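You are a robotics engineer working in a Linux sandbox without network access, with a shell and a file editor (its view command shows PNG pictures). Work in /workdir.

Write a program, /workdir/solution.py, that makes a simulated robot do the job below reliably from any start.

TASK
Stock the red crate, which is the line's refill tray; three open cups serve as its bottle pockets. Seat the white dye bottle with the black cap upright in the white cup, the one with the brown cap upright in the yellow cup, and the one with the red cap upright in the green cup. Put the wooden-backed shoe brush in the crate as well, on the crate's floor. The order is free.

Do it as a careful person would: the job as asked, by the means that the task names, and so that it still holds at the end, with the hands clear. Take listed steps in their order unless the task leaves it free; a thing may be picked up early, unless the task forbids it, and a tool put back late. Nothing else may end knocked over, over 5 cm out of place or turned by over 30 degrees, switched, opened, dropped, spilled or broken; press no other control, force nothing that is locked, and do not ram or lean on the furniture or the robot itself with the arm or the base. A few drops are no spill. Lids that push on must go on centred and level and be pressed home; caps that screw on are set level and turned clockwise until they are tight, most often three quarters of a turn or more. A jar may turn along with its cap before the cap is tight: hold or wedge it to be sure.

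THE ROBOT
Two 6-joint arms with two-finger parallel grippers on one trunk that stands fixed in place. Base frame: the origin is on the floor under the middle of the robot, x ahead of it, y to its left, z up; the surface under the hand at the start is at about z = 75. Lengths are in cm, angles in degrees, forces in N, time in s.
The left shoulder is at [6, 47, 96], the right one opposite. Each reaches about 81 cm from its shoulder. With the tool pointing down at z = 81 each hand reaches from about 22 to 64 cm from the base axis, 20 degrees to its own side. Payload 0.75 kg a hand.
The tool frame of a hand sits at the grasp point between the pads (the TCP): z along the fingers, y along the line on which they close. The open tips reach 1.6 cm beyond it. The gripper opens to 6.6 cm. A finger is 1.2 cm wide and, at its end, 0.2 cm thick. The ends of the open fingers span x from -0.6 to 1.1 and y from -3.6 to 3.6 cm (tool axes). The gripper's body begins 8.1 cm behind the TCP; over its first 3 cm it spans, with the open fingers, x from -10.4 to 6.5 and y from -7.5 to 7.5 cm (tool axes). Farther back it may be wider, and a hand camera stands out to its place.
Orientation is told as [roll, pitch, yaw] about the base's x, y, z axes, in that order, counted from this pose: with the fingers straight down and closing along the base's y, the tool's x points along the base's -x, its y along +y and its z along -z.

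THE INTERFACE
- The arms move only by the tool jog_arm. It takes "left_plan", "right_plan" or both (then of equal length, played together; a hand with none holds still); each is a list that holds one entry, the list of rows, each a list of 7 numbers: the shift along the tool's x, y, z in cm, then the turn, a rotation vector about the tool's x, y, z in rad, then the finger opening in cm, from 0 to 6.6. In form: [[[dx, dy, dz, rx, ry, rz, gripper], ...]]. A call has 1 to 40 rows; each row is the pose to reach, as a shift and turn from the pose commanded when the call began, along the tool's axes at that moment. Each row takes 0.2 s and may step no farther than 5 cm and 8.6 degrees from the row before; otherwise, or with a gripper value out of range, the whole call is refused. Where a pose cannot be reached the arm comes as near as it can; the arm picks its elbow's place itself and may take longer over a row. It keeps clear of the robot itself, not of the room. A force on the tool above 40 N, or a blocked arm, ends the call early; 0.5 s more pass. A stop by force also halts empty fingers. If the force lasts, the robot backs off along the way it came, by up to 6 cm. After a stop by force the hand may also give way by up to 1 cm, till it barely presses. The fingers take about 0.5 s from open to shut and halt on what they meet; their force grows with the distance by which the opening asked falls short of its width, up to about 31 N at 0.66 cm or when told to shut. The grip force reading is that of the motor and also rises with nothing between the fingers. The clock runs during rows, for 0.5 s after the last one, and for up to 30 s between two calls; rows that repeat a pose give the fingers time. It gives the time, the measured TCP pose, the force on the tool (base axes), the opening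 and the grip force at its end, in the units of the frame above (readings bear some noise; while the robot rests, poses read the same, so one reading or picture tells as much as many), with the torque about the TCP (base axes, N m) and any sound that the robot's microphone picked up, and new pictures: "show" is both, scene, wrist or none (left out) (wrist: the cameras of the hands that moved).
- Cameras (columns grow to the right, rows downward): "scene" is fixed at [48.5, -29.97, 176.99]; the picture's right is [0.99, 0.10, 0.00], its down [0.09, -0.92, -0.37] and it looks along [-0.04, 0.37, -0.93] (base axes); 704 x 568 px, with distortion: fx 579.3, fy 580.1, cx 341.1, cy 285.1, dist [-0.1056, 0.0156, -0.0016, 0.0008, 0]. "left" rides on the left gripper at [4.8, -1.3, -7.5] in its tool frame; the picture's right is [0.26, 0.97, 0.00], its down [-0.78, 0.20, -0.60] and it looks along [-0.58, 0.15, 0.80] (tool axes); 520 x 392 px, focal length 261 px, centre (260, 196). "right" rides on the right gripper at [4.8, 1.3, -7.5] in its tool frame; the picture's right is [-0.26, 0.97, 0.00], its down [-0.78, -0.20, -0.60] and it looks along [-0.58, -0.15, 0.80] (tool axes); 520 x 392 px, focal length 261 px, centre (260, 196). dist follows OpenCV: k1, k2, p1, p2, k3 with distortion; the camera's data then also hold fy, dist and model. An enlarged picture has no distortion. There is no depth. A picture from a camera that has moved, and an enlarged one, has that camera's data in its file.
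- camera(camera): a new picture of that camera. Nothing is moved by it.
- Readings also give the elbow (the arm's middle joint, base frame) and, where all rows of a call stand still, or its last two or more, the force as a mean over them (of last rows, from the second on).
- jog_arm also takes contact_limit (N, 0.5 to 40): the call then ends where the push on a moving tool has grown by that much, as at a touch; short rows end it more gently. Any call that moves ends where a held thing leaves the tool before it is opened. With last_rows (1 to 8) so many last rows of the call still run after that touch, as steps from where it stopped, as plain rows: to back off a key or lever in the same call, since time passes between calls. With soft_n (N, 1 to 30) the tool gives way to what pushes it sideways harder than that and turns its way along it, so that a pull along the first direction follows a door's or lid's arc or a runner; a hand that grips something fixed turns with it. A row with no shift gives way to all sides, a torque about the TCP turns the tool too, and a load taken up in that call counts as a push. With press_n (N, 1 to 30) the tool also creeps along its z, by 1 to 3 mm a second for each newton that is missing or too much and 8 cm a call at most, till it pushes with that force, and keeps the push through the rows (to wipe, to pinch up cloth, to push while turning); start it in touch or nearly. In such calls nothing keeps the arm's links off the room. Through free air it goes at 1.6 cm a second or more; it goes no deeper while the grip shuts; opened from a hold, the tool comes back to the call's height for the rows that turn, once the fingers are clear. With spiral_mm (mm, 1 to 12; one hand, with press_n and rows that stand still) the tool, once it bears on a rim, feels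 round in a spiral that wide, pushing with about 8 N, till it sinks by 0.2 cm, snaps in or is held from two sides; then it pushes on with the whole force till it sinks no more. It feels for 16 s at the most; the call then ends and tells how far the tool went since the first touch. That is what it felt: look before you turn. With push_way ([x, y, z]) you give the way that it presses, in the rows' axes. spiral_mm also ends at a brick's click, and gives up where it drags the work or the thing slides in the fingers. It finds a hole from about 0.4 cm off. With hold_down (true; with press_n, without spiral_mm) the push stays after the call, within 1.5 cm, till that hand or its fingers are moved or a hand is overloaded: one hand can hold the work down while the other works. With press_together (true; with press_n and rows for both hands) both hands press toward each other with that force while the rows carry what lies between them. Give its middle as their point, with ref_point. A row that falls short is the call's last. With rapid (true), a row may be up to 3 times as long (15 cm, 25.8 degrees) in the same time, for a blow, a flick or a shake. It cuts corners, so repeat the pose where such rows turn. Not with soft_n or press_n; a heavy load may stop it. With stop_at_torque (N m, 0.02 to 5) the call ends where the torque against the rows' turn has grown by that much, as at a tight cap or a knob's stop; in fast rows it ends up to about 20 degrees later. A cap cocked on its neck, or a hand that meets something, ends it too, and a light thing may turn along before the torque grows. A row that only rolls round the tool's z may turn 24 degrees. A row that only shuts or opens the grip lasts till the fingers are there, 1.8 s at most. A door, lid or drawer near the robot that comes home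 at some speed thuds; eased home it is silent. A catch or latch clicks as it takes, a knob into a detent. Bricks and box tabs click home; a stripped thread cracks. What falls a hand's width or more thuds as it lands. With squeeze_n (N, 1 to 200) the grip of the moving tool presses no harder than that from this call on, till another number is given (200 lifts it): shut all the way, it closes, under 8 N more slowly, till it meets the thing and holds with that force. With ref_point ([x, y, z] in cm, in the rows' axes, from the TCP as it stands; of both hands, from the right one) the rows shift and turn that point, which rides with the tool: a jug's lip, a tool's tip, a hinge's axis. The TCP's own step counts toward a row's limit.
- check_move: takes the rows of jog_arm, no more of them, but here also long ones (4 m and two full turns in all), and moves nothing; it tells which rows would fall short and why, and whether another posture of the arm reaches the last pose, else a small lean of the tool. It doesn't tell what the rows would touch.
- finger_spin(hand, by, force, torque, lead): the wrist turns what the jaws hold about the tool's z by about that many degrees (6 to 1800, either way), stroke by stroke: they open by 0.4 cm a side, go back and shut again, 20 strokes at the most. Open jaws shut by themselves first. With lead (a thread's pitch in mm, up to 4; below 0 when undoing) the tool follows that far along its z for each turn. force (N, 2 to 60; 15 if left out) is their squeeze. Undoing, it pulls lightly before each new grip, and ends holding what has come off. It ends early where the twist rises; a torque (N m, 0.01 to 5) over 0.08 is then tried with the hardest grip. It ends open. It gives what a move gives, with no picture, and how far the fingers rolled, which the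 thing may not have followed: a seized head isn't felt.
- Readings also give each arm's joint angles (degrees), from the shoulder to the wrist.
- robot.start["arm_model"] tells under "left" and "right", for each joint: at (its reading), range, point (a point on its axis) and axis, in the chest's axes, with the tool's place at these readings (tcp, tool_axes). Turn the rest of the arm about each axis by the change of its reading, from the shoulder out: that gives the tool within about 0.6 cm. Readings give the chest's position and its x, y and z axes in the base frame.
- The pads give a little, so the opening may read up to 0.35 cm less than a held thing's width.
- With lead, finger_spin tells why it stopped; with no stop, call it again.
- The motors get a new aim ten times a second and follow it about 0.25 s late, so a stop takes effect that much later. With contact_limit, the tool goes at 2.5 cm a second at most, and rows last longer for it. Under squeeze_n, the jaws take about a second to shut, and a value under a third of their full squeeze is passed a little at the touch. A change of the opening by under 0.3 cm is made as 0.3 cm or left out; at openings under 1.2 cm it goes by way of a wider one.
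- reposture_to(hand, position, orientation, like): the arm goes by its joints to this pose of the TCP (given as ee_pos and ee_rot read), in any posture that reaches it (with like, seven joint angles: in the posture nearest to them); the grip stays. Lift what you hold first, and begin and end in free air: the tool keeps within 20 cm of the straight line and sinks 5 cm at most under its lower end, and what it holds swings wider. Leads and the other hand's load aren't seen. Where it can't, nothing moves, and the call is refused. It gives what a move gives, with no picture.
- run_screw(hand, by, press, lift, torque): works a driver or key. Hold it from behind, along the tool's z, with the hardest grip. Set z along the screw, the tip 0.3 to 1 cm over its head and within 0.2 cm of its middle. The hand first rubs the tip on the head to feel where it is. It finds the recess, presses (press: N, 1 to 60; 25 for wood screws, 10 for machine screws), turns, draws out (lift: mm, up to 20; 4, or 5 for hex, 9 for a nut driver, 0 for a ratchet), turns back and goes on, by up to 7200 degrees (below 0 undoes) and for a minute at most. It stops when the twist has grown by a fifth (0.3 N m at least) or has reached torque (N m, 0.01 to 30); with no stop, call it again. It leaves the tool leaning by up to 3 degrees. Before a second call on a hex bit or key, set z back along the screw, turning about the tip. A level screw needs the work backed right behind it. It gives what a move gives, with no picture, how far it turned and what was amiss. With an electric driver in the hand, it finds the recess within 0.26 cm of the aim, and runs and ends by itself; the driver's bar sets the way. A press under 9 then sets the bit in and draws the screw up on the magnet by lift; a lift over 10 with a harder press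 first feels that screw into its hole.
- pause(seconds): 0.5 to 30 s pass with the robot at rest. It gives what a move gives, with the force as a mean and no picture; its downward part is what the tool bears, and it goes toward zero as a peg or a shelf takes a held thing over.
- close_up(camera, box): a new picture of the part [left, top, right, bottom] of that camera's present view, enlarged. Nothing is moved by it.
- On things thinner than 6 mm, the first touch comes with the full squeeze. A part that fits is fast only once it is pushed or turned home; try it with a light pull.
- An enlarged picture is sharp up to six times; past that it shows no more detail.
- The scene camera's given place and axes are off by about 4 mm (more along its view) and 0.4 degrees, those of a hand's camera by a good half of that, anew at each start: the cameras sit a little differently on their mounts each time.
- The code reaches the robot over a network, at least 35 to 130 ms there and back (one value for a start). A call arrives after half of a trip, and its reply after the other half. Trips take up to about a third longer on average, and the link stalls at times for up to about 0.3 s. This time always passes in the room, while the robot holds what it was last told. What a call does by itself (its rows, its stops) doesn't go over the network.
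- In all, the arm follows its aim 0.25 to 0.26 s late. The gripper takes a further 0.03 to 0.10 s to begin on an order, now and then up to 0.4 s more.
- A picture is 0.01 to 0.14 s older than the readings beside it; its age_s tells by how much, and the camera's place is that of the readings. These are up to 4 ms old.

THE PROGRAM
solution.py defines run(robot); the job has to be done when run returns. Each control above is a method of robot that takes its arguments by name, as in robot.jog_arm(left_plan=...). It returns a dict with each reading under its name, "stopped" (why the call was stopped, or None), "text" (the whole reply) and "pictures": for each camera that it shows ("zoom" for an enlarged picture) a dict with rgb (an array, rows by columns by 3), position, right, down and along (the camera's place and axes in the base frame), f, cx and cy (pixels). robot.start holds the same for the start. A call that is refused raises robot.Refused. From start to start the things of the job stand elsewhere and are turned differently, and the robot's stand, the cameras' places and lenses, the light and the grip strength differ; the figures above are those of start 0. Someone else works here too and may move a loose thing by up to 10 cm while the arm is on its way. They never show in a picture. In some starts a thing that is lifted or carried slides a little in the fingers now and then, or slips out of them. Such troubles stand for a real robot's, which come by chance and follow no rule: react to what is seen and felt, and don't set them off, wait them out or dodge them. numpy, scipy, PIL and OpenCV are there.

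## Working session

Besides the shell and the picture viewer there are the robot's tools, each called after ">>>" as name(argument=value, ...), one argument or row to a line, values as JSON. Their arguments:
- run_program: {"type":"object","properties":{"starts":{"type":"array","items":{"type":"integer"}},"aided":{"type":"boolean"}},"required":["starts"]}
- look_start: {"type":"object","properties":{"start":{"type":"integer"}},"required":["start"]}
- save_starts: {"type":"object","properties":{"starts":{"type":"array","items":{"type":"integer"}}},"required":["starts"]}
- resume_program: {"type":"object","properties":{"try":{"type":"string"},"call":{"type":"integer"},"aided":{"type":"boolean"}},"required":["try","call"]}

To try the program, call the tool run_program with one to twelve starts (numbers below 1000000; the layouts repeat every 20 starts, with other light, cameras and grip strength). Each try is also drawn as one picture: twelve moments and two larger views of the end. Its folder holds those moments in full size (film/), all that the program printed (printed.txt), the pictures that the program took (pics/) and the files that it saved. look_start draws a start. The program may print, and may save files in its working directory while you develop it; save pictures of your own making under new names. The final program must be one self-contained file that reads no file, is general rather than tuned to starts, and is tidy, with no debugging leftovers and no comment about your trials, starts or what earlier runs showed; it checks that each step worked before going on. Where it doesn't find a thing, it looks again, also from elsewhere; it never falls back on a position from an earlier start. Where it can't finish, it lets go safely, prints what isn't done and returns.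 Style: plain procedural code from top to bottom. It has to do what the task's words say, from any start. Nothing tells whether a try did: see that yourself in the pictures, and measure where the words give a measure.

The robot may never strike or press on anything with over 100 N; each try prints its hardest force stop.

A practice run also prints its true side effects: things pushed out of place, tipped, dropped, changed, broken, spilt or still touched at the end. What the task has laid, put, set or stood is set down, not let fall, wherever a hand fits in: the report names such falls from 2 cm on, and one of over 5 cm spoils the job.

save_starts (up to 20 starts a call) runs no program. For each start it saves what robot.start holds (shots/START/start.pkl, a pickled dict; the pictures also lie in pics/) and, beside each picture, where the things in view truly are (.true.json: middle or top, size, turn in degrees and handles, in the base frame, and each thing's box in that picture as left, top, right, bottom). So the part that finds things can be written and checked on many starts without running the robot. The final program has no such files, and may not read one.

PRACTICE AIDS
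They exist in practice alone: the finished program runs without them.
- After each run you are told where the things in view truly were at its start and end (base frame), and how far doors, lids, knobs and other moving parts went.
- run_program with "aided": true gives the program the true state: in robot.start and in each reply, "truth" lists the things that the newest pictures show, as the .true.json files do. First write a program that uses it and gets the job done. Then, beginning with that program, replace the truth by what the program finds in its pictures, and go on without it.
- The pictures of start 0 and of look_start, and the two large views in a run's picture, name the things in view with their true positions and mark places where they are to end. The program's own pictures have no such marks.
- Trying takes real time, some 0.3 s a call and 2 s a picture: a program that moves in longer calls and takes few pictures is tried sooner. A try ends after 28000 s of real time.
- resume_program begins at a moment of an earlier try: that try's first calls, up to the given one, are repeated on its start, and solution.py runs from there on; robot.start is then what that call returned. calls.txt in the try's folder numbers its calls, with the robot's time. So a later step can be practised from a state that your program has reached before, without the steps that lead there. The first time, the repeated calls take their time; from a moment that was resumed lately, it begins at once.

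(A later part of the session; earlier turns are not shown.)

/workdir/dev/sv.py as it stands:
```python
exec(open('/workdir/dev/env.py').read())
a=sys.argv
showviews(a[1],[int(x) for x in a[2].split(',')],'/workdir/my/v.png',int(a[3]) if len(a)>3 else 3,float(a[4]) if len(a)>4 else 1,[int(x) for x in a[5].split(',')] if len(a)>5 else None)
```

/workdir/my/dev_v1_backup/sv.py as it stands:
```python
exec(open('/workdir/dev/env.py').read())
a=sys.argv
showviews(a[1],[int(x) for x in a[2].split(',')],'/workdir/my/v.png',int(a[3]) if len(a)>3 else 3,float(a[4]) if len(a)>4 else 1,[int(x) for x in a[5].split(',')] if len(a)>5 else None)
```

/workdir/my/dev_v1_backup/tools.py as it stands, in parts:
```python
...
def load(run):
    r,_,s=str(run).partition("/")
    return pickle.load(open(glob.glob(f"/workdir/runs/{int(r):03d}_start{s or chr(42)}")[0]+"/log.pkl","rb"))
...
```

```bash
cd /workdir && sed -n 340,760p solution.py
```

```text
            row[:, 6 * k:6 * k + 6] = np.c_[slope, np.cross(points - handle(name, things[name]), slope)]
            row[:, -6:] = -np.c_[slope, np.cross(points - view["pose"][0], slope)]
            rows.append(row), gaps.append(gap), weights.append(weight)
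        rows, gaps, weights = np.vstack(rows), np.concatenate(gaps), np.concatenate(weights)
        step = np.zeros(len(pull))
        for tolerance in (span, span / 2, span / 3):
            trust = 0.25 * weights / (1 + ((gaps - rows @ step) / tolerance) ** 2) ** 2 / (span / 2) ** 2
            step = np.linalg.solve(normal + (rows.T * trust) @ rows, pull + (rows.T * trust) @ gaps)
        for name, part in zip(names, step.reshape(-1, 6)):
            position, axes = swung(poses[name], turn_by(part[3:]), handle(name, poses[name]))
            poses[name] = position + part[:3], axes
        view["pose"] = poses.pop("camera")
        things = poses
    return things, match, view


# ---------------------------------------------------------------- finding things in a picture

CELL = 0.4
GRID = np.dstack(np.meshgrid(np.arange(12, 94, CELL), np.arange(-72, 78, CELL), indexing="ij"))
# Least and greatest log G, log R/G and log G/B, each against the table's.
COLOURS = {"crate": ((-9, 0.35, -9), (9, 9, 0.1)),
           "white cup": ((-0.3, -9, -9), (9, -0.08, 0.03)),
           "yellow cup": ((-9, -9, 0.35), (9, 0.25, 9)),
           "green cup": ((-9, -9, -0.02), (9, -0.25, 9)),
           "brush": ((0.02, -0.17, 0.04), (9, 0.2, 0.45)),
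           "bristles": ((-9, -0.5, -0.4), (-0.35, -0.08, 0.0)),
           "table": ((-0.65, -0.13, -0.09), (0.35, 0.2, 0.09)),
           "bottle": ((0.4, -9, -9), (9, 0.1, 0.03)),
           "bottle in shade": ((-0.1, -0.3, -9), (9, 0.0, 0.02))}
CAP_REDNESS = {"black bottle": 0.1, "brown bottle": 0.45, "red bottle": np.inf}
LEVEL = (2, 2, 0, 0, 0, 8)


def tones(colours):
    red, green, blue = np.moveaxis(colours, -1, 0)
    return np.stack([green, red - green, green - blue], axis=-1)


def overhead(view, z):
    """The picture's tones laid out on the level plane at a height."""
    return tones(sample(view["log"], project(view, np.dstack([GRID, np.full(GRID.shape[:2], z)]))))


def looks_like(view, name, z):
    """Which cells of a level plane have the colour of a thing."""
    plane, (least, most) = overhead(view, z) - view["table"], COLOURS[name]
    return np.all((plane > least) & (plane < most), axis=-1).astype(np.float32)


def with_table(view):
    """The view with the table's tone, the cells that lie over the table, and how far it is bare round each."""
    plane = overhead(view, TABLE)
    brown = np.all((plane[..., 1:] > (0.14, 0.08)) & (plane[..., 1:] < (0.45, 0.3)), axis=-1)
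    view = {**view, "table": np.median(plane[brown], axis=0) if brown.any() else np.full(3, np.nan)}
    bare = cv2.morphologyEx(looks_like(view, "table", TABLE).astype(np.uint8), cv2.MORPH_CLOSE, np.ones((2, 2)))
    wide = cv2.morphologyEx(bare, cv2.MORPH_OPEN, np.ones((9, 9)))
    if wide.any():
        cv2.fillConvexPoly(wide, cv2.convexHull(cv2.findNonZero(wide)), 1)
    room = cv2.distanceTransform(np.pad(bare, 1), cv2.DIST_L2, 5)[1:-1, 1:-1] * CELL
    return {**view, "over table": cv2.dilate(wide, np.ones((15, 15))) > 0, "room": room}


def cells_at(points):
    return tuple(np.clip((points[..., :2] - GRID[0, 0]) / CELL, 0, np.array(GRID.shape[:2]) - 1).astype(int).T)


def likely_places(view, colour, height, inside, headings, count):
    """The (place, heading) pairs at which a level shape, given as a test on its own x and y, fits best."""
    likeness, steps = looks_like(view, colour, TABLE + height), np.arange(-60, 61) * CELL
    x, y = np.meshgrid(steps, steps, indexing="ij")
    scores = []
    for angle in np.radians(headings):
        shape = inside(x * np.cos(angle) + y * np.sin(angle), y * np.cos(angle) - x * np.sin(angle))
        border = cv2.dilate(shape.astype(np.uint8), np.ones((9, 9))).astype(bool) & ~shape
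        scores.append(cv2.filter2D(likeness, -1, shape / shape.sum() - 0.7 * border / border.sum()))
    best, which = np.max(scores, axis=0), np.argmax(scores, axis=0)
    tops = np.argwhere((best > 0.22) & (best >= cv2.dilate(best, np.ones((11, 11)))) & view["over table"])
    places = []
    for cell in map(tuple, tops[np.argsort(-best[tuple(tops.T)])]):
        if len(places) < count and all(np.linalg.norm(GRID[cell] - place) > 2 for place, _ in places):
            places.append((GRID[cell], headings[which[cell]]))
    return places


def in_crate(things, point, margin=0.0):
    return "crate" in things and np.all(np.abs(to_local(things["crate"], point)[:2]) < CRATE_INSIDE - margin)


def cup_round(things, point):
    """The name of the cup that a point is in or over, or None."""
    near = [name for name in CUPS if name in things and np.linalg.norm(flat(point - things[name][0])) < 2]
    return near[0] if near else None


def resting(things, place, in_cups=True):
    """The point at a place on whatever would bear a thing there."""
    point = np.append(place[:2], TABLE)
    rise = CRATE_FLOOR * in_crate(things, point) + CUP_FLOOR * bool(in_cups and cup_round(things, point))
    return point + rise * UP


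def white_of_fallen_bottle(x, y):
    return (abs(y) < 2.6) & ((abs(x + 2.5) < 3.9) | (abs(x - 4.9) < 1.2))


def guesses(view, name, things):
    """Poses at which a thing may be, by its colour and rough shape."""
    if name == "crate":
        places = likely_places(view, name, CRATE_HEIGHT,
                               lambda x, y: (abs(x) < 18.7) & (abs(y) < 13.7), range(0, 180, 3), 2)
        return [(np.append(place, TABLE), turn("z", angle)) for place, angle in places]
    if name in CUPS:
        places = likely_places(view, name, 7, lambda x, y: np.hypot(x, y) < 4.3, [0], 30)
        poses = [(resting(things, place, in_cups=False), np.eye(3)) for place, _ in places]
        return [pose for pose in poses if in_crate(things, pose[0], 2)][:3]
    if name == "brush":
        poses = []
        for roll, colour, half in zip(BRUSH_ROLLS, (name, name, name, "bristles"), (2.6, 1.1, 1.1, 2.2)):
            for place, angle in likely_places(view, colour, BRUSH_HEIGHT,
                                              lambda x, y: (abs(x) < 8) & (abs(y) < half), range(0, 180, 6), 4):
                axes = turn("ZX", [angle, roll])
                poses.append(laid(name, resting(things, place) - 1.2 * flat(axes[:, 2]), axes))
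        return poses
    places = likely_places(view, "bottle", 12, lambda x, y: abs(np.hypot(x, y) - 2) < 0.8, [0], 10)
    poses = [(resting(things, place), np.eye(3)) for place, _ in places]
    poses += [(raised(things[cup], CUP_FLOOR)[0], np.eye(3)) for cup in CUPS if cup in things]
    lit = likely_places(view, "bottle", 3.5, white_of_fallen_bottle, range(0, 360, 10), 6)
    shaded = likely_places(view, "bottle in shade", 3.5, white_of_fallen_bottle, range(0, 360, 10), 25)
    for place, angle in lit + [seen for seen in shaded if in_crate(things, np.append(seen[0], TABLE), 2)][:5]:
        axes = turn("ZY", [angle, 90])
        poses.append(laid(name, resting(things, place) + axes[:, 2], axes))
    return poses


def slide(view, name, guess, screens, reach):
    """Shift a guessed pose level, by up to reach, to where its outline lies best.  Returns (score, pose)."""
    edges = outline(view, name, guess, screens)
    if len(edges[0]) < 12:
        return 0.0, guess
    middle = edges[0].mean(axis=0)
    scale = view["f"] / to_local(view["pose"], middle)[2]
    swing, score = best_swing(view, edges, reach * scale, reach * scale / 8)
    moved = at_height(view, project(view, swung((middle, np.eye(3)), swing, view["pose"][0])[0]), middle[2])
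    return score, (guess[0] + moved - middle, guess[1])


def settle(view, name, guess, things):
    """Match a guessed pose to the picture's edges.  Returns (match, pose)."""
    score, pose = slide(view, name, guess, screens_of(things, but=[name]), 2.4)
    if score <= 0:
        return 0.0, guess
    scale = view["f"] / to_local(view["pose"], middle_of(name, pose))[2]
    things, match, _ = fit(view, {**things, name: pose}, {name: LEVEL}, max(1.1 * scale, 4))
    return match[name], things[name]


def colour_at(view, pose, points, screens):
    points = to_world(pose, points)
    points = points[in_sight(view, points, screens + view["screens"])]
    if len(points) < 3:
        return np.full(3, np.nan)
    return np.median(tones(sample(view["log"], project(view, points))), axis=0)


def which_bottle(view, pose, things):
    """Name a bottle by how much redder than its white its cap is, or its like-coloured band; or None."""
    screens, camera = screens_of(things) + [(pose, piece) for piece in BOTTLE], to_local(pose, view["pose"][0])
    shoulder, top = lathe([(10.9, 2.8), (12.1, 2.25)], 24), lathe([(15.1, 0.3), (15.1, 0.7)], 8)
    rings = (lathe([(z, radius) for z in heights], 24) for radius, heights in
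             ((1.36, (13.9, 14.4)), (2.8, (8.5, 9.3)), (2.8, (1, 3, 5, 7, 10.8))))
    cap, band, body = (ring[unit(ring[:, :2]) @ unit(camera[:2]) > 0.66] for ring in rings)
    darkest = view["table"][0] - 0.45 * (in_crate(things, pose[0]) and not stands(pose))
    for pair in ((shoulder, top), (shoulder, cap), (body, band)) if stands(pose) else ((body, band), (shoulder, cap)):
        white, dyed = (colour_at(view, pose, points, screens) for points in pair)
        if white[0] > dyed[0] + 0.35 and white[0] > darkest + 0.35:
            return next(name for name, most in CAP_REDNESS.items() if dyed[1] - white[1] < most)
    return None


def bristle_doubt(view, pose, things):
    """What to take off a brush's match where its bristles would show and nothing dark does."""
    sides = block(np.linspace(-6, 6, 7), (-2.33, 2.33), (0.5, 1.0, 1.5))
    tips = block(np.linspace(-6, 6, 7), (-1.2, 0, 1.2), (-0.05,))
    screens = screens_of(things, but=["brush"]) + [(pose, piece) for piece in BRUSH]
    tone = colour_at(view, pose, np.vstack([sides, tips]), screens) - view["table"]
    return 0.0 if stands(pose) or np.isnan(tone[0]) else np.clip(0.3 * (tone[0] + 2 * tone[1]) + 0.25, 0.05, 0.6)


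def apart(pose, things):
    """Whether a bottle at a pose leaves room for the other things.  Standing, it may be in a cup."""
    solids = screens_of(things, but=CUPS if stands(pose) else ())
    return clearance(to_world(pose, np.linspace((0, 0, 2), (0, 0, 12), 5)), solids, floor=0) > 1.0


def propped(view, match, pose, things):
    """(match, pose) pairs, clearly better than a bottle's own, that have it leaning or up on the rims."""
    name, screens, middle = BOTTLES[0], screens_of(things), middle_of(BOTTLES[0], pose)
    pixel, leaning = project(view, middle), []
    for bearing, tilt in itertools.product(range(0, 360, 30), (28, 45, 62)):
        position, axes = laid(name, resting(things, middle), turn("ZY", [bearing, tilt]))
        centre = middle_of(name, (position, axes))
        leaning.append(slide(view, name, (position + at_height(view, pixel, centre[2]) - centre, axes), screens, 4))
    starts = [(guess, (2, 2, 0.5, 10, 10, 10)) for _, guess in sorted(leaning, key=lambda seen: -seen[0])[:3]]
    higher = at_height(view, pixel, middle[2] + 9)
    if in_crate(things, higher, -3) and pose[0][2] < TABLE + 6:
        starts.append(((pose[0] + higher - middle, pose[1]), (4, 4, 5, 6, 6, 6)))
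    for guess, leeway in starts:
        seen, matches, _ = fit(view, {**things, name: guess}, {name: leeway}, 5)
        if matches[name] > max(match + 0.12, 0.82) and abs(seen[name][0][2] - guess[0][2]) < 3:
            yield matches[name], seen[name]


def name_bottles(view, fits, things, least):
    """The best pose for each bottle that is not among the things yet, from some (match, pose) pairs."""
    found = {}
    for match, pose in sorted(fits, key=lambda seen: -seen[0]):
        others = {**things, **found}
        if match > least and apart(pose, others):
            name = which_bottle(view, pose, others)
            if name and name not in others:
                found[name] = pose
    return found


def find_bottles(view, wanted, known, things):
    """Bottles that plainly stand or lie and, if that isn't all of them, those in other attitudes."""
    poses = guesses(view, BOTTLES[0], things) + [known[name] for name in wanted if name in known]
    fits = [settle(view, BOTTLES[0], pose, things) for pose in poses]
    found = name_bottles(view, fits, things, 0.88)
    if set(wanted) - set(found):
        things = {**things, **found}
        fits = sorted((seen for seen in fits if apart(seen[1], found)), key=lambda seen: -seen[0])
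        fits += [better for seen in fits[:10] for better in propped(view, *seen, things)]
        found.update(name_bottles(view, fits, things, 0.55))
    return found


def find_things(view, wanted, known):
    """The poses of those wanted things that a picture shows; known holds where things were last."""
    things = {name: pose for name, pose in known.items() if name not in wanted or name not in LOOSE}
    found = {}
    for name in ("crate", *CUPS, "brush"):
        if name == "brush" and set(wanted) & set(CUP_FOR):
            found.update(find_bottles(view, [n for n in BOTTLES if n in wanted], known, things))
            things.update(found)
        if name in wanted:
            poses = guesses(view, name, things) + ([known[name]] if name in known else [])
            others = {**known, **things} if name in CUPS else things
            fits = [settle(view, name, pose, others) for pose in poses]
            if name == "white cup":
                # Any cup with a bottle in it looks white, so this one is sought last and apart from the others.
                fits = [(match, pose) for match, pose in fits if cup_round(things, pose[0]) in (None, name)]
            if name == "brush":
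                fits = [(match - bristle_doubt(view, pose, things), pose) for match, pose in fits]
            match, pose = max(fits, key=lambda seen: seen[0], default=(0, None))
            if match > 0.5:
                found[name] = things[name] = pose
    return found


# ---------------------------------------------------------------- arm geometry and paths

HANDS = ("left", "right")
OTHER = {"left": "right", "right": "left"}
SHOULDER = {"left": np.array([6.0, 47.0, 96.0]), "right": np.array([6.0, -47.0, 96.0])}
UPPER_ARM, FOREARM, WRIST_TO_TCP, ELBOW_OFFSET = 30.58, 30.0, 20.0, 11.3
REACH = 59.4
PLINTH = (np.zeros(3), np.eye(3)), solid(block((-20, 17.5), (-60, 60), (60, 83)))
FINGERS_DOWN = np.diag([-1.0, 1.0, -1.0])


def aim(bearing, tilt, spin=0.0):
    """Tool axes that lean by tilt from straight down toward a bearing."""
    return turn("ZY", [bearing, -tilt]) @ FINGERS_DOWN @ turn("z", spin)


def bearing_of(hand, position):
    return heading(position - SHOULDER[hand])


def raised(pose, by):
    return pose[0] + by * UP, pose[1]


def backed(pose, by):
    return pose[0] - by * pose[1][:, 2], pose[1]


def stretch(hand, pose):
    return np.linalg.norm(backed(pose, WRIST_TO_TCP)[0] - SHOULDER[hand])


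def overstretched(hand, pose):
    """Whether the elbow is too straight.  High up, a hand that can still lean outward can afford to spare it."""
    high = np.clip((pose[0][2] - TABLE - 6) / 9, 0, 1)
    steep = np.clip((0.76 - pose[1][:, 2] @ unit(flat(pose[0] - SHOULDER[hand]))) / 0.08, 0, 1)
    return stretch(hand, pose) > REACH - 3.4 * high * steep


def within_reach(hand, pose):
    """The pose, leant outward as far as is needed to keep the elbow bent."""
    if not overstretched(hand, pose):
        return pose
    outward, low, high = -turn("z", bearing_of(hand, pose[0]))[:, 1], 0.0, 0.85
    for _ in range(9):
        lean = (low + high) / 2
        low, high = (lean, high) if overstretched(hand, (pose[0], turn_by(lean * outward) @ pose[1])) else (low, lean)
    return pose[0], turn_by(high * outward) @ pose[1]


def wrist_angles(hand, pose):
    """Forearm roll, wrist pitch and tool roll at a pose; None where the arm can't take it."""
    wrist = backed(pose, WRIST_TO_TCP)[0] - SHOULDER[hand]
    span, out = np.linalg.norm(wrist), flat(wrist) @ unit(flat(pose[0] - SHOULDER[hand]))
    if not 15 < span < REACH + 0.1 or out < 12:
        return None
    lean = angle_between(UP, wrist)
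    upper = lean - np.degrees(np.arccos((UPPER_ARM ** 2 + span ** 2 - FOREARM ** 2) / (2 * UPPER_ARM * span)))
    fore = lean + np.degrees(np.arccos((FOREARM ** 2 + span ** 2 - UPPER_ARM ** 2) / (2 * FOREARM * span)))
    tool = turn("ZY", [heading(wrist), fore]).T @ pose[1]
    side = np.sign(tool[0, 2]) or 1.0
    roll = heading(side * tool[:, 2]) if abs(tool[1, 2]) > 0.01 else 0.0
    pitch = side * angle_between(UP, tool[:, 2])
    spin = heading((turn("ZY", [roll, pitch]).T @ tool)[:, 0])
    if upper - ELBOW_OFFSET > 67 or fore - upper + ELBOW_OFFSET > 170 or not -100 < pitch < 120:
        return None
    # A nearly straight wrist that also points sideways makes the forearm whirl round.
    if abs(roll) > (75 if abs(pitch) > 25 else 35) or abs(spin) > 168:
        return None
    return np.array([roll, pitch, spin])


def clearance(points, screens, floor=TABLE):
    """Roughly the least distance from some points to the table and to (pose, solid) pairs."""
    least = points[:, 2].min() - floor
    low, high = points.min(axis=0), points.max(axis=0)
    for pose, piece in screens:
        corners = to_world(pose, piece["corners"])
        if max((corners.min(axis=0) - high).max(), (low - corners.max(axis=0)).max()) < least:
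            gaps = to_local(pose, points) @ piece["faces"][:, :3].T + piece["faces"][:, 3]
            least = min(least, gaps.max(axis=1).min())
    return least


def to_polar(hand, pose):
    """Bearing and distance from the shoulder, height, and the tool's angles against that bearing."""
    bearing = bearing_of(hand, pose[0])
    angles = Rotation.from_matrix(turn("z", -bearing) @ pose[1] @ FINGERS_DOWN).as_euler("YXZ", degrees=True)
    return np.array([bearing, np.linalg.norm(flat(pose[0] - SHOULDER[hand])), pose[0][2], *angles])


def from_polar(hand, polar):
    about = turn("z", polar[0])
    position = flat(SHOULDER[hand]) + about[:, 0] * polar[1] + polar[2] * UP
    return position, about @ turn("YXZ", polar[3:]) @ FINGERS_DOWN


def arc(hand, start, goal, step, inward=0.0, rise=0.0):
    """Poses from start to goal that swing about the shoulder, bowed inward and upward halfway."""
    a, b = to_polar(hand, start), to_polar(hand, goal)
    length = np.linalg.norm(goal[0] - start[0]) + 1.5 * np.hypot(inward, rise)
    turning = np.linalg.norm(b[3:] - a[3:]) + abs(b[0] - a[0])
    count = int(np.ceil(max(1.3 * length / step, 0.7 * turning / step, 1)))
    shares = np.arange(1, count + 1) / count
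    shares -= 0.25 * np.sin(2 * np.pi * shares) / (2 * np.pi)
    bow = np.array([0, -inward, rise, 0, 0, 0])
    return [from_polar(hand, a + (b - a) * s + bow * np.sin(np.pi * s)) for s in shares]


def line(start, goal, step):
    """Poses along the straight way from start to goal."""
    spin = turn_vector(goal[1] @ start[1].T)
    turning = np.degrees(np.linalg.norm(spin))
    count = int(np.ceil(max(np.linalg.norm(goal[0] - start[0]) / step, turning / 4, 1)))
    return [(start[0] + (goal[0] - start[0]) * s, turn_by(spin * s) @ start[1])
            for s in np.arange(1, count + 1) / count]


def path_clearance(hand, poses, screens, points, sag=0.0):
    """The least clearance along some poses; below any margin where one is out of reach."""
    if any(wrist_angles(hand, within_reach(hand, raised(pose, sag))) is None for pose in poses):
        return -99.0
    return min(clearance(to_world(within_reach(hand, pose), points), screens + [PLINTH]) for pose in poses)


def route(hand, start, goal, screens, points, sag=0.0):
    """How to bow the arc between two poses to stay clear of things, or None."""
    best, best_gap = None, 0.8
    enough = min(2.5, path_clearance(hand, [start, goal], screens, points) - 0.3)
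    for bow in ((0, 0), (0, 3), (6, 0), (10, 0), (0, 6), (6, 4), (14, 0), (10, 6), (-6, 0), (5, 10), (0, 13)):
        gap = path_clearance(hand, arc(hand, start, goal, 2.5, *bow), screens, points, sag)
        if gap > max(enough, 0.8):
            return bow
        if gap > best_gap:
            best, best_gap = bow, gap
    return best


# ---------------------------------------------------------------- moving the arms

def tool_pose(job, hand):
    reading = job["reading"]
    return np.array(reading[hand + "_ee_pos"]), turn("xyz", reading[hand + "_ee_rot"]) @ FINGERS_DOWN


def opening_of(job, hand):
    return job["reading"][hand + "_gripper_width"]


def rows_from(start, poses, opening):
    return [[*to_local(start, position).tolist(), *turn_vector(start[1].T @ axes).tolist(), opening]
            for position, axes in poses]


def follow(job, hand, poses, **limits):
    """Command a hand through some poses.  Returns why it was stopped, or None."""
    poses, retries = [within_reach(hand, pose) for pose in poses], 0
    while poses:
        part, poses, start = poses[:40], poses[40:], job["command"][hand]
        trail = start[0] - tool_pose(job, hand)[0]
```

```bash
cd /workdir && sed -n 760,1165p solution.py
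```

```text
        trail = start[0] - tool_pose(job, hand)[0]
        rows = rows_from(start, part, job["grip"][hand])
        try:
            job["reading"] = job["robot"].jog_arm(**{hand + "_plan": [rows]}, show="none", **limits)
        except job["robot"].Refused as refusal:
            return f"refused: {refusal}"
        now, short = tool_pose(job, hand), re.search("out of reach.*", job["reading"]["text"])
        stopped = job["reading"]["stopped"] or (short and short.group())
        job["command"][hand] = part[-1]
        if not stopped:
            continue
        way = [(k, pose) for k, ends in enumerate(zip([start] + part, part)) for pose in line(*ends, 0.1)]
        row, reached = min(way, key=lambda step: np.linalg.norm(step[1][0] - trail - now[0]))
        job["command"][hand] = now if "now the measured one" in stopped else reached
        # Two stops are the arm's own doing: with a nearly straight elbow its friction can read as
        # a force over the limit, and with a straight wrist it can balk at a single pose.
        friction = "passed its limit" in stopped and stretch(hand, now) > 54 and retries == 0
        if limits or not (friction or ("from this posture" in stopped and retries < 2)):
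            return stopped
        rest, retries = part[min(row + 2, len(part) - 1):], retries + 1
        poses = line(job["command"][hand], rest[0], 1.5) + rest + poses
    return None


def go_straight(job, hand, goal, step=1.5, **limits):
    return follow(job, hand, line(job["command"][hand], goal, step) + [goal], **limits)


def order_for(job, hand, goal, turning=(1, 1, 1)):
    """The command that brings the tool to a pose: the soft arm trails it as it does the present one."""
    lack = to_polar(hand, goal) - to_polar(hand, tool_pose(job, hand))
    return from_polar(hand, to_polar(hand, job["command"][hand]) + lack * [1, 1, 1, *turning])


def correct(job, hand, goal, step=1.5, turning=(1, 1, 1)):
    return go_straight(job, hand, order_for(job, hand, goal, turning), step)


def attainable(job, hand, goal):
    """The axes that the tool will take when sent to a pose, which may be beyond its reach."""
    order = order_for(job, hand, goal)
    return within_reach(hand, order)[1] @ order[1].T @ goal[1]


def set_grip(job, hand, opening, squeeze=200):
    job["grip"][hand] = opening
    follow(job, hand, [job["command"][hand]] * (2 if squeeze > 30 else 8), squeeze_n=squeeze)
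    return opening_of(job, hand)


# ---------------------------------------------------------------- looking with the hand cameras

def blind_out(view, tool, opening):
    """Mark the part of a hand camera's picture that its own fingers cover."""
    mask = np.zeros(view["log"].shape[:2], np.uint8)
    w = opening / 2
    for side in (-1, 1):
        finger = np.vstack([block((-0.6, 1.2), (side * (w - 0.1), side * (w + 0.4)), (1.7,)),
                            block((-2.5, 2.6), (side * (w - 0.1), side * (w + 2.6)), (-3.6,)),
                            block((-2.5, 2.0), (side * w, side * (w + 2.6)), (-6.5,))])
        hull = cv2.convexHull(project(view, to_world(tool, finger)).round().astype(np.int32))
        cv2.fillConvexPoly(mask, hull, 1)
    view["log"][mask > 0] = np.nan


def arm_screens(tool, opening):
    return [(tool, piece) for piece in hand_solids(opening)]


def limb_screens(job, hand):
    """Generous solids round a whole arm, as it stands."""
    tool = tool_pose(job, hand)
    joints = [SHOULDER[hand], np.array(job["reading"][hand + "_elbow"]), backed(tool, WRIST_TO_TCP)[0]]
    cube, base = block((-6, 6), (-6, 6), (-6, 6)), (np.zeros(3), np.eye(3))
    limbs = [(base, solid(np.vstack([a + cube, b + cube]))) for a, b in zip(joints, joints[1:])]
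    return limbs + [(tool, solid((piece["corners"][:, None] + cube / 5).reshape(-1, 3))) for piece in hand_solids(OPEN)]


def scene_view(job):
    view = make_view(job["robot"].camera(camera="scene")["pictures"]["scene"])
    view["screens"] = limb_screens(job, "left") + limb_screens(job, "right")
    return view


def hand_view(job, hand):
    """A new picture from a hand's camera, and the tool pose as read at that moment."""
    view = make_view(job["robot"].camera(camera=hand)["pictures"][hand])
    tool = compose(view["pose"], inverse(job["mount"][hand]))
    blind_out(view, tool, opening_of(job, hand))
    view["screens"] = arm_screens(tool_pose(job, OTHER[hand]), opening_of(job, OTHER[hand]))
    return view, tool


def sight(view, name, expected, others, reach, leeway=(1.5, 1.5, 1.5, 4, 4, 4)):
    """The pose of one thing near where it is expected in a hand's picture, and how well it matches."""
    things = {**others, name: expected}
    edges = outline(view, name, expected, screens_of(things, but=[name]))
    swing, _ = best_swing(view, edges, reach, 4, (-4, 0, 4))
    things[name] = swung(expected, swing, view["pose"][0])
    things, match, _ = fit(view, things, {name: leeway}, 14, prior={name: expected})
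    return things[name], match[name]


def register(view, things):
    """Place a watching camera by the crate and the cups.  Returns what fit returns."""
    marks = [name for name in things if name == "crate" or name in CUPS]
    edges = [outline(view, name, things[name], screens_of(things, but=[name])) for name in marks]
    swing, _ = best_swing(view, [np.vstack(part) for part in zip(*edges)], 42, 3, (-6, -3, 0, 3, 6))
    start = {**view, "pose": swung(view["pose"], swing.T, view["pose"][0])}
    loose = dict.fromkeys(marks, (0.2, 0.2, 0.02, 0, 0, 0))
    return fit(start, things, loose, 10, (1.0, 1.0, 1.0, 4, 4, 4), {"camera": view["pose"]})


def track(view, things, name, sure):
    """Find a carried thing, and the cup it is meant for, in a placed camera's picture."""
    expected = things[name]
    # Of the brush little shows but its back, which tells its height less well than the arm's readings do.
    rise = 0.1 if name == "brush" else 0.5 if sure else 0.8
    loose = {name: (0.3, 0.3, rise, 1, 1, 1) if sure else (0.8, 0.8, rise, 4, 4, 4)}
    if name in CUP_FOR:
        loose[CUP_FOR[name]] = (0.2, 0.2, 0.01, 0, 0, 0)
    if not sure:
        edges = outline(view, name, expected, screens_of(things, but=[name]))
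        swing, _ = best_swing(view, edges, 22, 2, (-5, 0, 5))
        things = {**things, name: swung(expected, swing, view["pose"][0])}
    return fit(view, things, loose, 7, prior={name: expected})[:2]


def watch_posts(job, hand, name, poses, holder):
    """Poses from which a free hand sees a carried thing, best first; holder lists the other hand's."""
    mount, centre = job["mount"][hand], np.mean([pose[0] for pose in poses], axis=0) + 3 * UP
    arm = [screen for tool in holder for screen in arm_screens(tool, OPEN)]
    ray = mount[1] @ unit(np.array([0, -0.33, 1]))
    blank = {"f": job["lens"]["f"], "centre": job["lens"]["centre"], "size": job["lens"]["size"],
             "log": np.zeros((*job["lens"]["size"][::-1], 3), np.float32), "pose": mount}
    blind_out(blank, (np.zeros(3), np.eye(3)), OPEN)
    posts = []
    for bearing, slope, distance in itertools.product(range(-180, 180, 15), (31, 38, 48, 58), (32, 37, 43, 50)):
        along = aim(bearing, 90 - slope)[:, 2]
        axes = aim(bearing, 72 - slope)
        axes = turn_onto(axes @ ray, along) @ axes
        tool = centre - distance * along - axes @ mount[0], axes
        angles = wrist_angles(hand, tool)
        if angles is None or angles[1] < 30 or abs(angles[2]) > 100 or tool[0][2] < TABLE + 24:
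            continue
        if clearance(to_world(tool, HAND_POINTS[OPEN]), arm) < 6:
            continue
        seen = []
        for pose, holding in zip(poses, holder):
            view = {**blank, "pose": compose(tool, mount), "screens": arm_screens(holding, 3.0)}
            things = {**job["things"], name: pose}
            seen += [len(outline(view, n, things[n], screens_of(things, but=[n]))[0])
                     for n in (name, CUP_FOR.get(name, "crate"))]
        posts.append((np.log(np.array(seen) + 1).mean(), tool))
    return [tool for _, tool in sorted(posts, key=lambda post: -post[0])]


# ---------------------------------------------------------------- choosing grasps and places

CAP_AHEAD, BRUSH_GRIP = 0.95, 1.7
# For each hold: the opening on the way in, the squeeze, and the openings that a sound grip reads.
# A hinge hold is so light that a fallen bottle swings upright about its cap as it is lifted.
HOLDS = {"cap": (OPEN, 200, (2.47, 2.95)), "hinge": (AJAR, 8, (2.47, 3.0)),
         "body": (OPEN, 200, (5.1, 5.8)), "across": (OPEN, 200, (3.5, 5.7)), "rake": (0.0, 200, None)}
RAKE_HOVER, RAKE_STROKE = 1.0, 5.0
SAG, STANDOFF = 3.0, 7.0
TRAVEL_HEIGHT, CARRY_HEIGHT = TABLE + 24, TABLE + CRATE_HEIGHT + 3.5


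def parking(hand):
    position = SHOULDER[hand] + turn("z", 25 if hand == "left" else -25) @ [20.0, 0, 14]
    return position, aim(bearing_of(hand, position), 10)


def approach(tool):
    """The poses above and just short of a grasp."""
    near = backed(tool, STANDOFF)
    return raised(near, max(TRAVEL_HEIGHT - near[0][2], 2)), near


def unrolled(tool, pose):
    """The tool pose, swung about a line above a fallen bottle till the fingers close level."""
    across = np.cross(UP, pose[1][:, 2])
    return swung(tool, turn_onto(tool[1][:, 1], across * np.sign(across @ tool[1][:, 1])), backed(tool, 5)[0])


def lifted(tool, pose, name, hold):
    """The tool pose that has a thing just above the crate's rim."""
    if hold == "hinge":
        return raised(unrolled(tool, pose), CARRY_HEIGHT + CAP_MIDDLE - handle(name, pose)[2])
    return raised(tool, CARRY_HEIGHT - to_world(pose, THING_POINTS[name])[:, 2].min())


def free_way(things, hand, name, hold, tool, pose):
    """The least clearance of a hand that comes to a thing at a pose and lifts it, or the reverse."""
    top = raised(lifted(tool, pose, name, hold), SAG)
    if stretch(hand, tool) > REACH + 0.5 or (hold == "cap" and overstretched(hand, top)):
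        return -99.0
    screens, points = screens_of(things, but=[name]), HAND_POINTS[HOLDS[hold][0]]
    gap = path_clearance(hand, [tool], screens, points)
    if gap < -0.5:
        return gap
    above, near = approach(tool)
    return path_clearance(hand, line(above, near, 4) + line(near, tool, 2.5) + line(tool, top, 4), screens, points)


def strain(hand, tool):
    """The cost of working with a nearly straight elbow."""
    return max(stretch(hand, tool) - 55, 0) ** 2 / 18


def bottle_grasps(hand, pose, hold):
    """(cost, tool pose) pairs for a hold on a bottle."""
    if hold == "cap":
        for swerve, tilt in itertools.product((0, -25, 25, -50, 50), range(30, 70, 5)):
            axes = aim(bearing_of(hand, pose[0]) + swerve, tilt)
            yield tilt / 10 + abs(swerve) / 12, backed((to_world(pose, CAP_MIDDLE * UP), axes), CAP_AHEAD)
        return
    down = heading(pose[1].T @ -UP)
    if hold == "hinge":
        heights, rolls, slopes, ahead = (CAP_MIDDLE,), range(-36, 37, 12), range(0, 111, 10), CAP_AHEAD
    else:
        heights, rolls, slopes, ahead = (7.0, 4.5, 9.5, 2.5), range(-24, 25, 8), range(30, 151, 10), 0.3
    for height, roll, slope, spin in itertools.product(heights, rolls, slopes, (0, 180)):
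        tool = compose(pose, backed((height * UP, aim(down + roll, slope, spin)), ahead))
        tilt = angle_between(tool[1][:, 2], -UP)
        if tilt < 62:
            yield abs(roll) / 15 + tilt / 40 + abs(heights[0] - height) / 2, tool


def brush_grasps(pose, hold):
    """(cost, tool pose) pairs across the brush, or with the shut fingers over one of its long edges."""
    roll = max((0, 90, 180, 270), key=lambda roll: (pose[1] @ turn("x", roll))[2, 2])
    frame = handle("brush", pose), pose[1] @ turn("x", roll)
    half_width, half_height = (1.9, 2.6) if roll % 180 else (2.6, 1.9)
    if hold == "across":
        leans, shifts, insets = (0, -10, 10, -20, 20), (0, 2, 3.5, 5, 6.5, -2, -3.5, -5, -6.5), (0,)
    else:
        leans, shifts, insets = (-28, 28, -36, 36), (0, 2, -2), (0, 1.4)
    for end, tilt, lean, shift, inset in itertools.product((0, 180), (0, 6, 12, 18, 27, 36), leans, shifts, insets):
        axes = aim(0, tilt) @ turn("x", lean)
        grasp = np.array([-shift, 0, BRUSH_GRIP]), axes
        if hold == "rake":
            tips = np.array([-shift, np.sign(axes[1, 2]) * (half_width - inset), half_height + RAKE_HOVER])
            grasp = backed((tips, axes), 1.6)
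        cost = shift ** 2 / 35 + tilt ** 2 / 700 + abs(lean) / 10 + 3 * inset
        yield cost, compose((frame[0], frame[1] @ turn("z", end)), grasp)


def grasps(things, name, hold):
    """Ways in which a hand can get at a thing, as plans that lack their end, the cheapest first."""
    pose, ranked, tight = things[name], [], []
    for hand in HANDS:
        for cost, tool in brush_grasps(pose, hold) if name == "brush" else bottle_grasps(hand, pose, hold):
            angles = wrist_angles(hand, within_reach(hand, tool)) if stretch(hand, tool) < REACH + 0.5 else None
            if angles is not None:
                crossing = max(abs(bearing_of(hand, tool[0])) - 45, 0)
                ranked.append((cost + crossing / 4 + abs(angles[2]) / 150 + strain(hand, tool), hand, tool))
    for cost, hand, tool in sorted(ranked, key=lambda option: option[0]):
        gap = free_way(things, hand, name, hold, tool, pose)
        plan = {"name": name, "hand": hand, "hold": hold, "tool": tool, "cost": cost - min(gap, 1.5),
                "spot": None, "final": False}
        if gap > {"cap": 1.0, "rake": -0.3}.get(hold, 0.4):
            yield plan
        elif gap > -0.3 and hold in ("hinge", "body"):
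            tight.append({**plan, "cost": cost + 6 - 6 * gap})
    yield from sorted(tight, key=lambda plan: plan["cost"])


def hangs_ahead(name, held):
    """Whether a bottle is held by its cap from a slant, so that it may face any way when upright."""
    return name in CUP_FOR and held[1][0, 2] < -0.35 and held[1][2, 2] < -0.3 and abs(held[0][2]) > 4


def holding_pose(hand, name, held, spot):
    """The tool pose that has a held thing at a spot."""
    if not (stands(spot) and hangs_ahead(name, held)):
        return compose(spot, inverse(held))
    axis = held[1][:, 2]
    axes = aim(bearing_of(hand, spot[0]), angle_between(axis, -UP), -heading(-axis))
    return spot[0] - axes @ held[0], axes


def goal_spots(things, name):
    """The poses in which a thing may end."""
    if name in CUP_FOR:
        seat = raised(things[CUP_FOR[name]], CUP_FLOOR)
        return [seat] if apart(seat, {n: things[n] for n in things if n != name}) else []
    screens = screens_of(things, but=[name])
    axes = turn("z", -heading(things[name][1][:, 0])) @ nearest_roll(things[name][1], BRUSH_ROLLS)
    spots = [compose(things["crate"], laid(name, np.array([along, across, CRATE_FLOOR]), turn("z", skew) @ axes))
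             for along, across, skew in itertools.product(np.arange(-8, 8.1), np.arange(-8, 8.1), (-10, 0, 10))]
    spots = [spot for spot in spots if clearance(to_world(spot, THING_POINTS[name]), screens, floor=0) > 1.2]
    return spots + [swung(spot, turn("z", 180), handle(name, spot)) for spot in spots]


def can_begin(job, plan):
    """Whether there is a way from the hand's parking place to just above a grasp."""
    hand, above = plan["hand"], approach(plan["tool"])[0]
    return route(hand, parking(hand), above, screens_of(job["things"]), HAND_POINTS[OPEN]) is not None


def direct_plans(things, name):
    """Plans that put a thing in its place or, for a fallen bottle, stand it up."""
    pose = things[name]
    hold = "across" if name == "brush" else "cap" if stands(pose) else "hinge"
    if hold == "hinge":
        yield from grasps(things, name, hold)
        return
    spots, screens = goal_spots(things, name), screens_of(things, but=[name])
    for plan in grasps(things, name, hold):
        hand, held, ends = plan["hand"], compose(inverse(plan["tool"]), pose), []
        for spot in spots:
            end = holding_pose(hand, name, held, spot)
            if stretch(hand, end) < REACH + 0.5 and wrist_angles(hand, within_reach(hand, end)) is not None:
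                gap = clearance(to_world(end, HAND_POINTS[OPEN]), screens)
                ends.append((strain(hand, end) - min(gap, 2), spot, end))
        for cost, spot, end in sorted(ends, key=lambda option: option[0])[:3]:
            if free_way(things, hand, name, hold, end, spot) > (1.0 if hold == "cap" else 0.2):
                yield {**plan, "cost": plan["cost"] + cost, "spot": spot, "final": True}
                break


def spare_spots(job, hand, name, hold, held, pose):
    """Bare places where a thing, held at a pose, could be set down for the time being."""
    things, screens = job["things"], screens_of(job["things"], but=[name])
    lying = hold == "body"
    axes = turn_onto(pose[1][:, 2], flat(pose[1][:, 2]) if lying else UP) @ pose[1]
    if name == "brush":
        axes = nearest_roll(pose[1], BRUSH_ROLLS)
    places = GRID[::6, ::6].reshape(-1, 2)
    costs = (np.abs(np.linalg.norm(places - SHOULDER[hand][:2], axis=1) - 45) / 8
             + np.linalg.norm(places - handle(name, pose)[:2], axis=1) / 10)
    options = []
    for cost, place in sorted(zip(costs, map(tuple, places)))[:350]:
        for angle in (0, -30, 30, -60, 60, -100, 100):
            spot = laid(name, resting(things, np.array(place)), turn("z", angle) @ axes)
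            points = to_world(spot, THING_POINTS[name])
            inside = in_crate(things, spot[0])
            room = 3.0 if inside and not lying else job["room"][cells_at(points)].min()
            room = min(room, clearance(points, screens, floor=0)) if room > 1.5 else room
            if room > 1.5:
                options.append((cost + abs(angle) / 60 + inside - min(room, 6) / 2, spot))
    for _, spot in sorted(options, key=lambda option: option[0])[:150]:
        if free_way(things, hand, name, "body" if lying else "across" if name == "brush" else "cap",
                    holding_pose(hand, name, held, spot), spot) > (0.0 if lying else 1.0):
            yield spot


def handy_spot(job, hand, name, hold, held, pose):
    """A spare spot from which the job can go on, or None."""
    spots = itertools.islice(spare_spots(job, hand, name, hold, held, pose), 0, 40, 3)
    return next((spot for spot in spots if any(direct_plans({**job["things"], name: spot}, name))), None)


def relay_plans(job, name):
    """Plans that only move a thing to where it is easier to take."""
    pose = job["things"][name]
    hold = "across" if name == "brush" else "cap" if stands(pose) else "body"
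    for plan in itertools.islice(filter(lambda plan: can_begin(job, plan), grasps(job["things"], name, hold)), 3):
        spot = handy_spot(job, plan["hand"], name, hold, compose(inverse(plan["tool"]), pose), pose)
        if spot:
            yield {**plan, "spot": spot}


def rake_plans(things, name):
    """Plans that draw the brush sideways, off something that leaves no room for a finger."""
    pose, screens = things[name], screens_of(things, but=[name])
    for plan in grasps(things, name, "rake") if name == "brush" else ():
        side = np.cross(UP, pose[1][:, 0])
        stroke = -np.sign(side @ plan["tool"][1][:, 2]) * RAKE_STROKE * side
        spot, end = (pose[0] + stroke, pose[1]), (plan["tool"][0] + stroke, plan["tool"][1])
        if (clearance(to_world(spot, THING_POINTS[name]), screens, floor=0) > 2
                and free_way(things, plan["hand"], name, "rake", end, spot) > 0.5):
            yield {**plan, "spot": spot}


def meets_body(job, plan):
    """Whether the robot would refuse a grasp for coming too near itself."""
    hand, (position, axes) = plan["hand"], plan["tool"]
    poses = [within_reach(hand, pose) for pose in (*approach(plan["tool"]), (position - [0.6, 0, 0], axes))]
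    rows = rows_from(job["command"][hand], poses, HOLDS[plan["hold"]][0])
    return "robot's body" in job["robot"].check_move(**{hand + "_plan": [rows]})["text"]


def rotated(items, by):
    return items[by % len(items):] + items[:by % len(items)] if items else items


def choose_plan(job, todo):
    """The next move.  As tries come to nothing, other grasps, other kinds of move and other things go first."""
    things = job["things"]
    for name in sorted(todo, key=lambda name: job["tries"][name] // 4):
        if {name, "crate", CUP_FOR.get(name, "crate")} <= set(things):
            misses = job["misses"][name]
            kinds = [direct_plans(things, name), relay_plans(job, name), rake_plans(things, name)]
            for kind in rotated(kinds, misses // 4):
                for plan in rotated(sorted(itertools.islice(kind, 10), key=lambda plan: plan["cost"]), misses // 2 * 3):
                    if can_begin(job, plan) and not meets_body(job, plan):
                        return plan
    return None


# ---------------------------------------------------------------- taking and putting

def travel(job, hand, goal, name=None, held=None):
```

```bash
cd /workdir && cat dev/env.py | head -60; python3 - <<'E'
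import pickle
L=pickle.load(open('/workdir/runs/036_start136/log.pkl','rb'))
print(type(L), len(L))
if isinstance(L,dict): print(L.keys())
else:
    print(L[0] if len(str(L[0]))<1500 else str(L[0])[:1500])
E
```

```text
import glob
for f in sorted(glob.glob('/workdir/dev/p[1-7]_*.py'))+['/workdir/dev/tools.py']: exec(open(f).read())
<class 'dict'> 5
dict_keys(['calls', 'views', 'n', 'truth', 'clock'])
```

View /workdir/runs/036_start136/film.png

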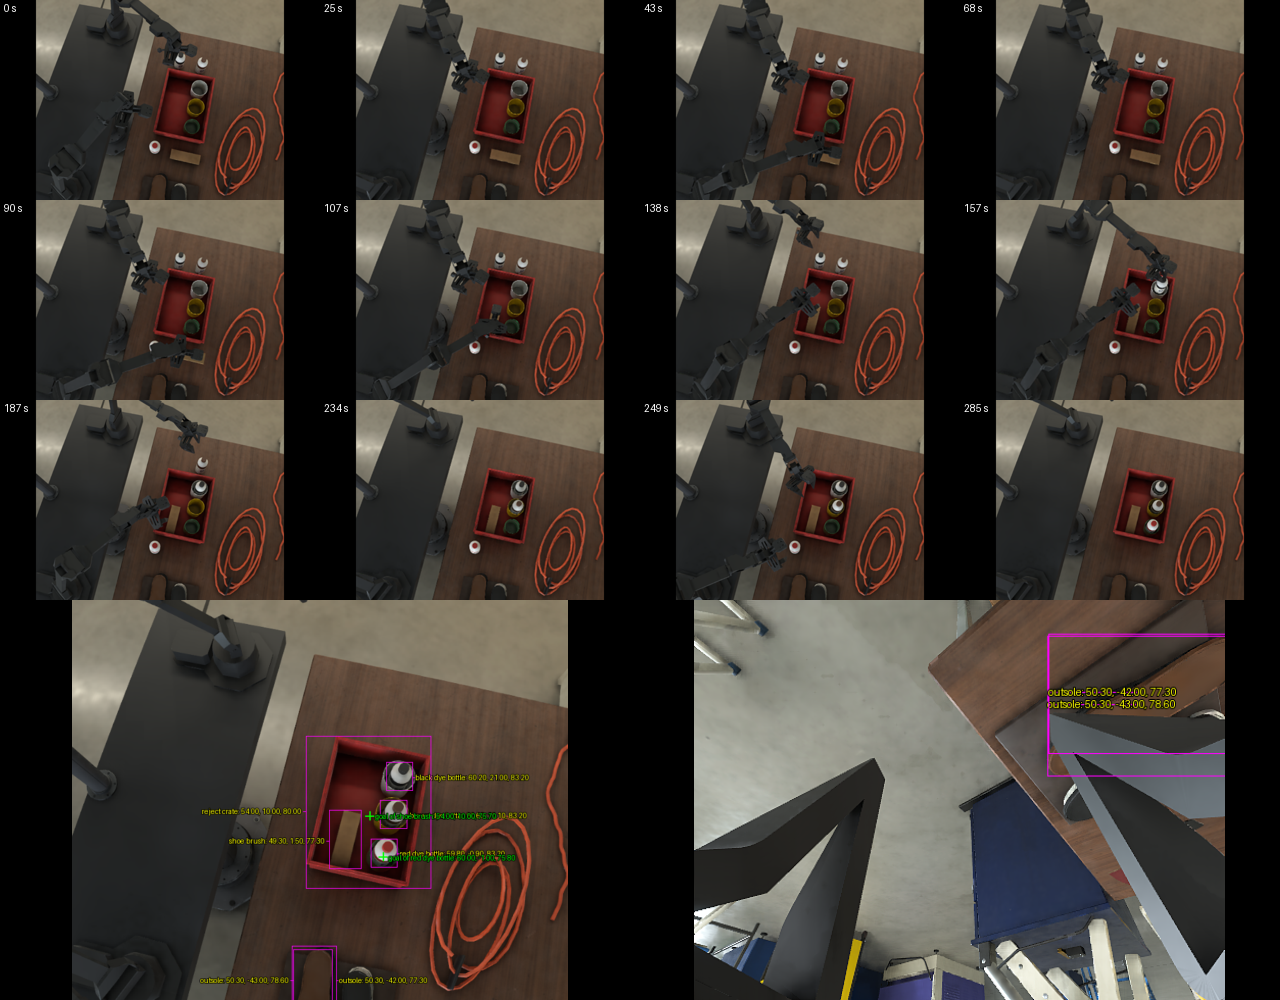

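```bash
cd /workdir && python3 - <<'E'
import pickle, numpy as np
L=pickle.load(open('/workdir/runs/036_start136/log.pkl','rb'))
c=L['calls']
print(type(c[0]), c[0].keys() if isinstance(c[0],dict) else [type(x) for x in c[0]])
for i in list(range(6,20))+list(range(26,36)):
    x=c[i] if i<len(c) else None
    print(i, str(x)[:100])
E
python3 dev/sv.py 036_start136 2,3,4,7,8,9 3 0.9
```

```text
<class 'tuple'> [<class 'str'>, <class 'dict'>, <class 'dict'>]
6 ('camera', {'camera': 'left'}, {'stopped': None, 'text': 'taken', 'taken': '', 'truth': [{'name': 'b
7 ('jog_arm', {'right_plan': [[[-1.3215251733688578, 0.8467632412895344, 0.6765935881755422, -0.004549
8 ('camera', {'camera': 'scene'}, {'stopped': None, 'text': 'taken', 'taken': '', 'truth': [{'name': '
9 ('jog_arm', {'right_plan': [[[0.5244854772235964, -0.18506849162076924, 2.169569144721182, 0.0137519
10 ('camera', {'camera': 'right'}, {'stopped': None, 'text': 'taken', 'taken': '', 'truth': [{'name': '
11 ('jog_arm', {'right_plan': [[[-0.15831002400249508, 0.2771060082675289, 1.1511759131947634, -0.00993
12 ('camera', {'camera': 'right'}, {'stopped': None, 'text': 'taken', 'taken': '', 'truth': [{'name': '
13 ('jog_arm', {'right_plan': [[[0.06035514291186003, -0.1404605235879823, 0.9927991793550545, -0.00665
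14 ('camera', {'camera': 'right'}, {'stopped': None, 'text': 'taken', 'taken': '', 'truth': [{'name': '
15 ('jog_arm', {'right_plan': [[[0.4723086998518263, -0.46540606201381746, 1.0972625438299832, 0.000377
16 ('jog_arm', {'right_plan': [[[0.5555420111570755, -0.5482447282316963, 1.2004853258375012, 0.0117672
17 ('camera', {'camera': 'right'}, {'stopped': None, 'text': 'taken', 'taken': '', 'truth': [{'name': '
18 ('jog_arm', {'right_plan': [[[0.4128729873808241, -0.418141762493481, 1.1635008349506548, 0.00037305
19 ('jog_arm', {'right_plan': [[[-0.05368383179176355, 0.028487268654432955, -1.4091672269315132, 0.0, 
26 ('jog_arm', {'right_plan': [[[-1.3210516491786364, 0.8464148787936203, 0.6765100930847879, -0.004549
27 ('camera', {'camera': 'scene'}, {'stopped': None, 'text': 'taken', 'taken': '', 'truth': [{'name': '
28 ('jog_arm', {'right_plan': [[[0.5246077441057097, -0.1848724920707677, 2.1695562939541224, 0.0137374
29 ('camera', {'camera': 'right'}, {'stopped': None, 'text': 'taken', 'taken': '', 'truth': [{'name': '
30 ('jog_arm', {'right_plan': [[[-0.1998585167623414, 0.30083352422829013, 1.1320019105946966, -0.00986
31 ('camera', {'camera': 'right'}, {'stopped': None, 'text': 'taken', 'taken': '', 'truth': [{'name': '
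32 ('jog_arm', {'right_plan': [[[0.1448752659432339, -0.1921103081223066, 1.4557940353468686, -0.014888
33 ('camera', {'camera': 'right'}, {'stopped': None, 'text': 'taken', 'taken': '', 'truth': [{'name': '
34 ('jog_arm', {'right_plan': [[[0.29746845374841835, -0.5516614775425767, 0.4630865844572986, 0.000749
35 ('camera', {'camera': 'right'}, {'stopped': None, 'text': 'taken', 'taken': '', 'truth': [{'name': 'Traceback (most recent call last):
  File "/workdir/dev/sv.py", line 3, in <module>
    showviews(a[1],[int(x) for x in a[2].split(',')],'/workdir/my/v.png',int(a[3]) if len(a)>3 else 3,float(a[4]) if len(a)>4 else 1,[int(x) for x in a[5].split(',')] if len(a)>5 else None)
    ~~~~~~~~~^^^^^^^^^^^^^^^^^^^^^^^^^^^^^^^^^^^^^^^^^^^^^^^^^^^^^^^^^^^^^^^^^^^^^^^^^^^^^^^^^^^^^^^^^^^^^^^^^^^^^^^^^^^^^^^^^^^^^^^^^^^^^^^^^^^^^^^^^^^^^^^^^^^^^^^^^^^^^^^^^^^^^^^^^^^^^^^^
  File "<string>", line 32, in showviews
  File "<string>", line 9, in load
ValueError: invalid literal for int() with base 10: '036_start136'
```

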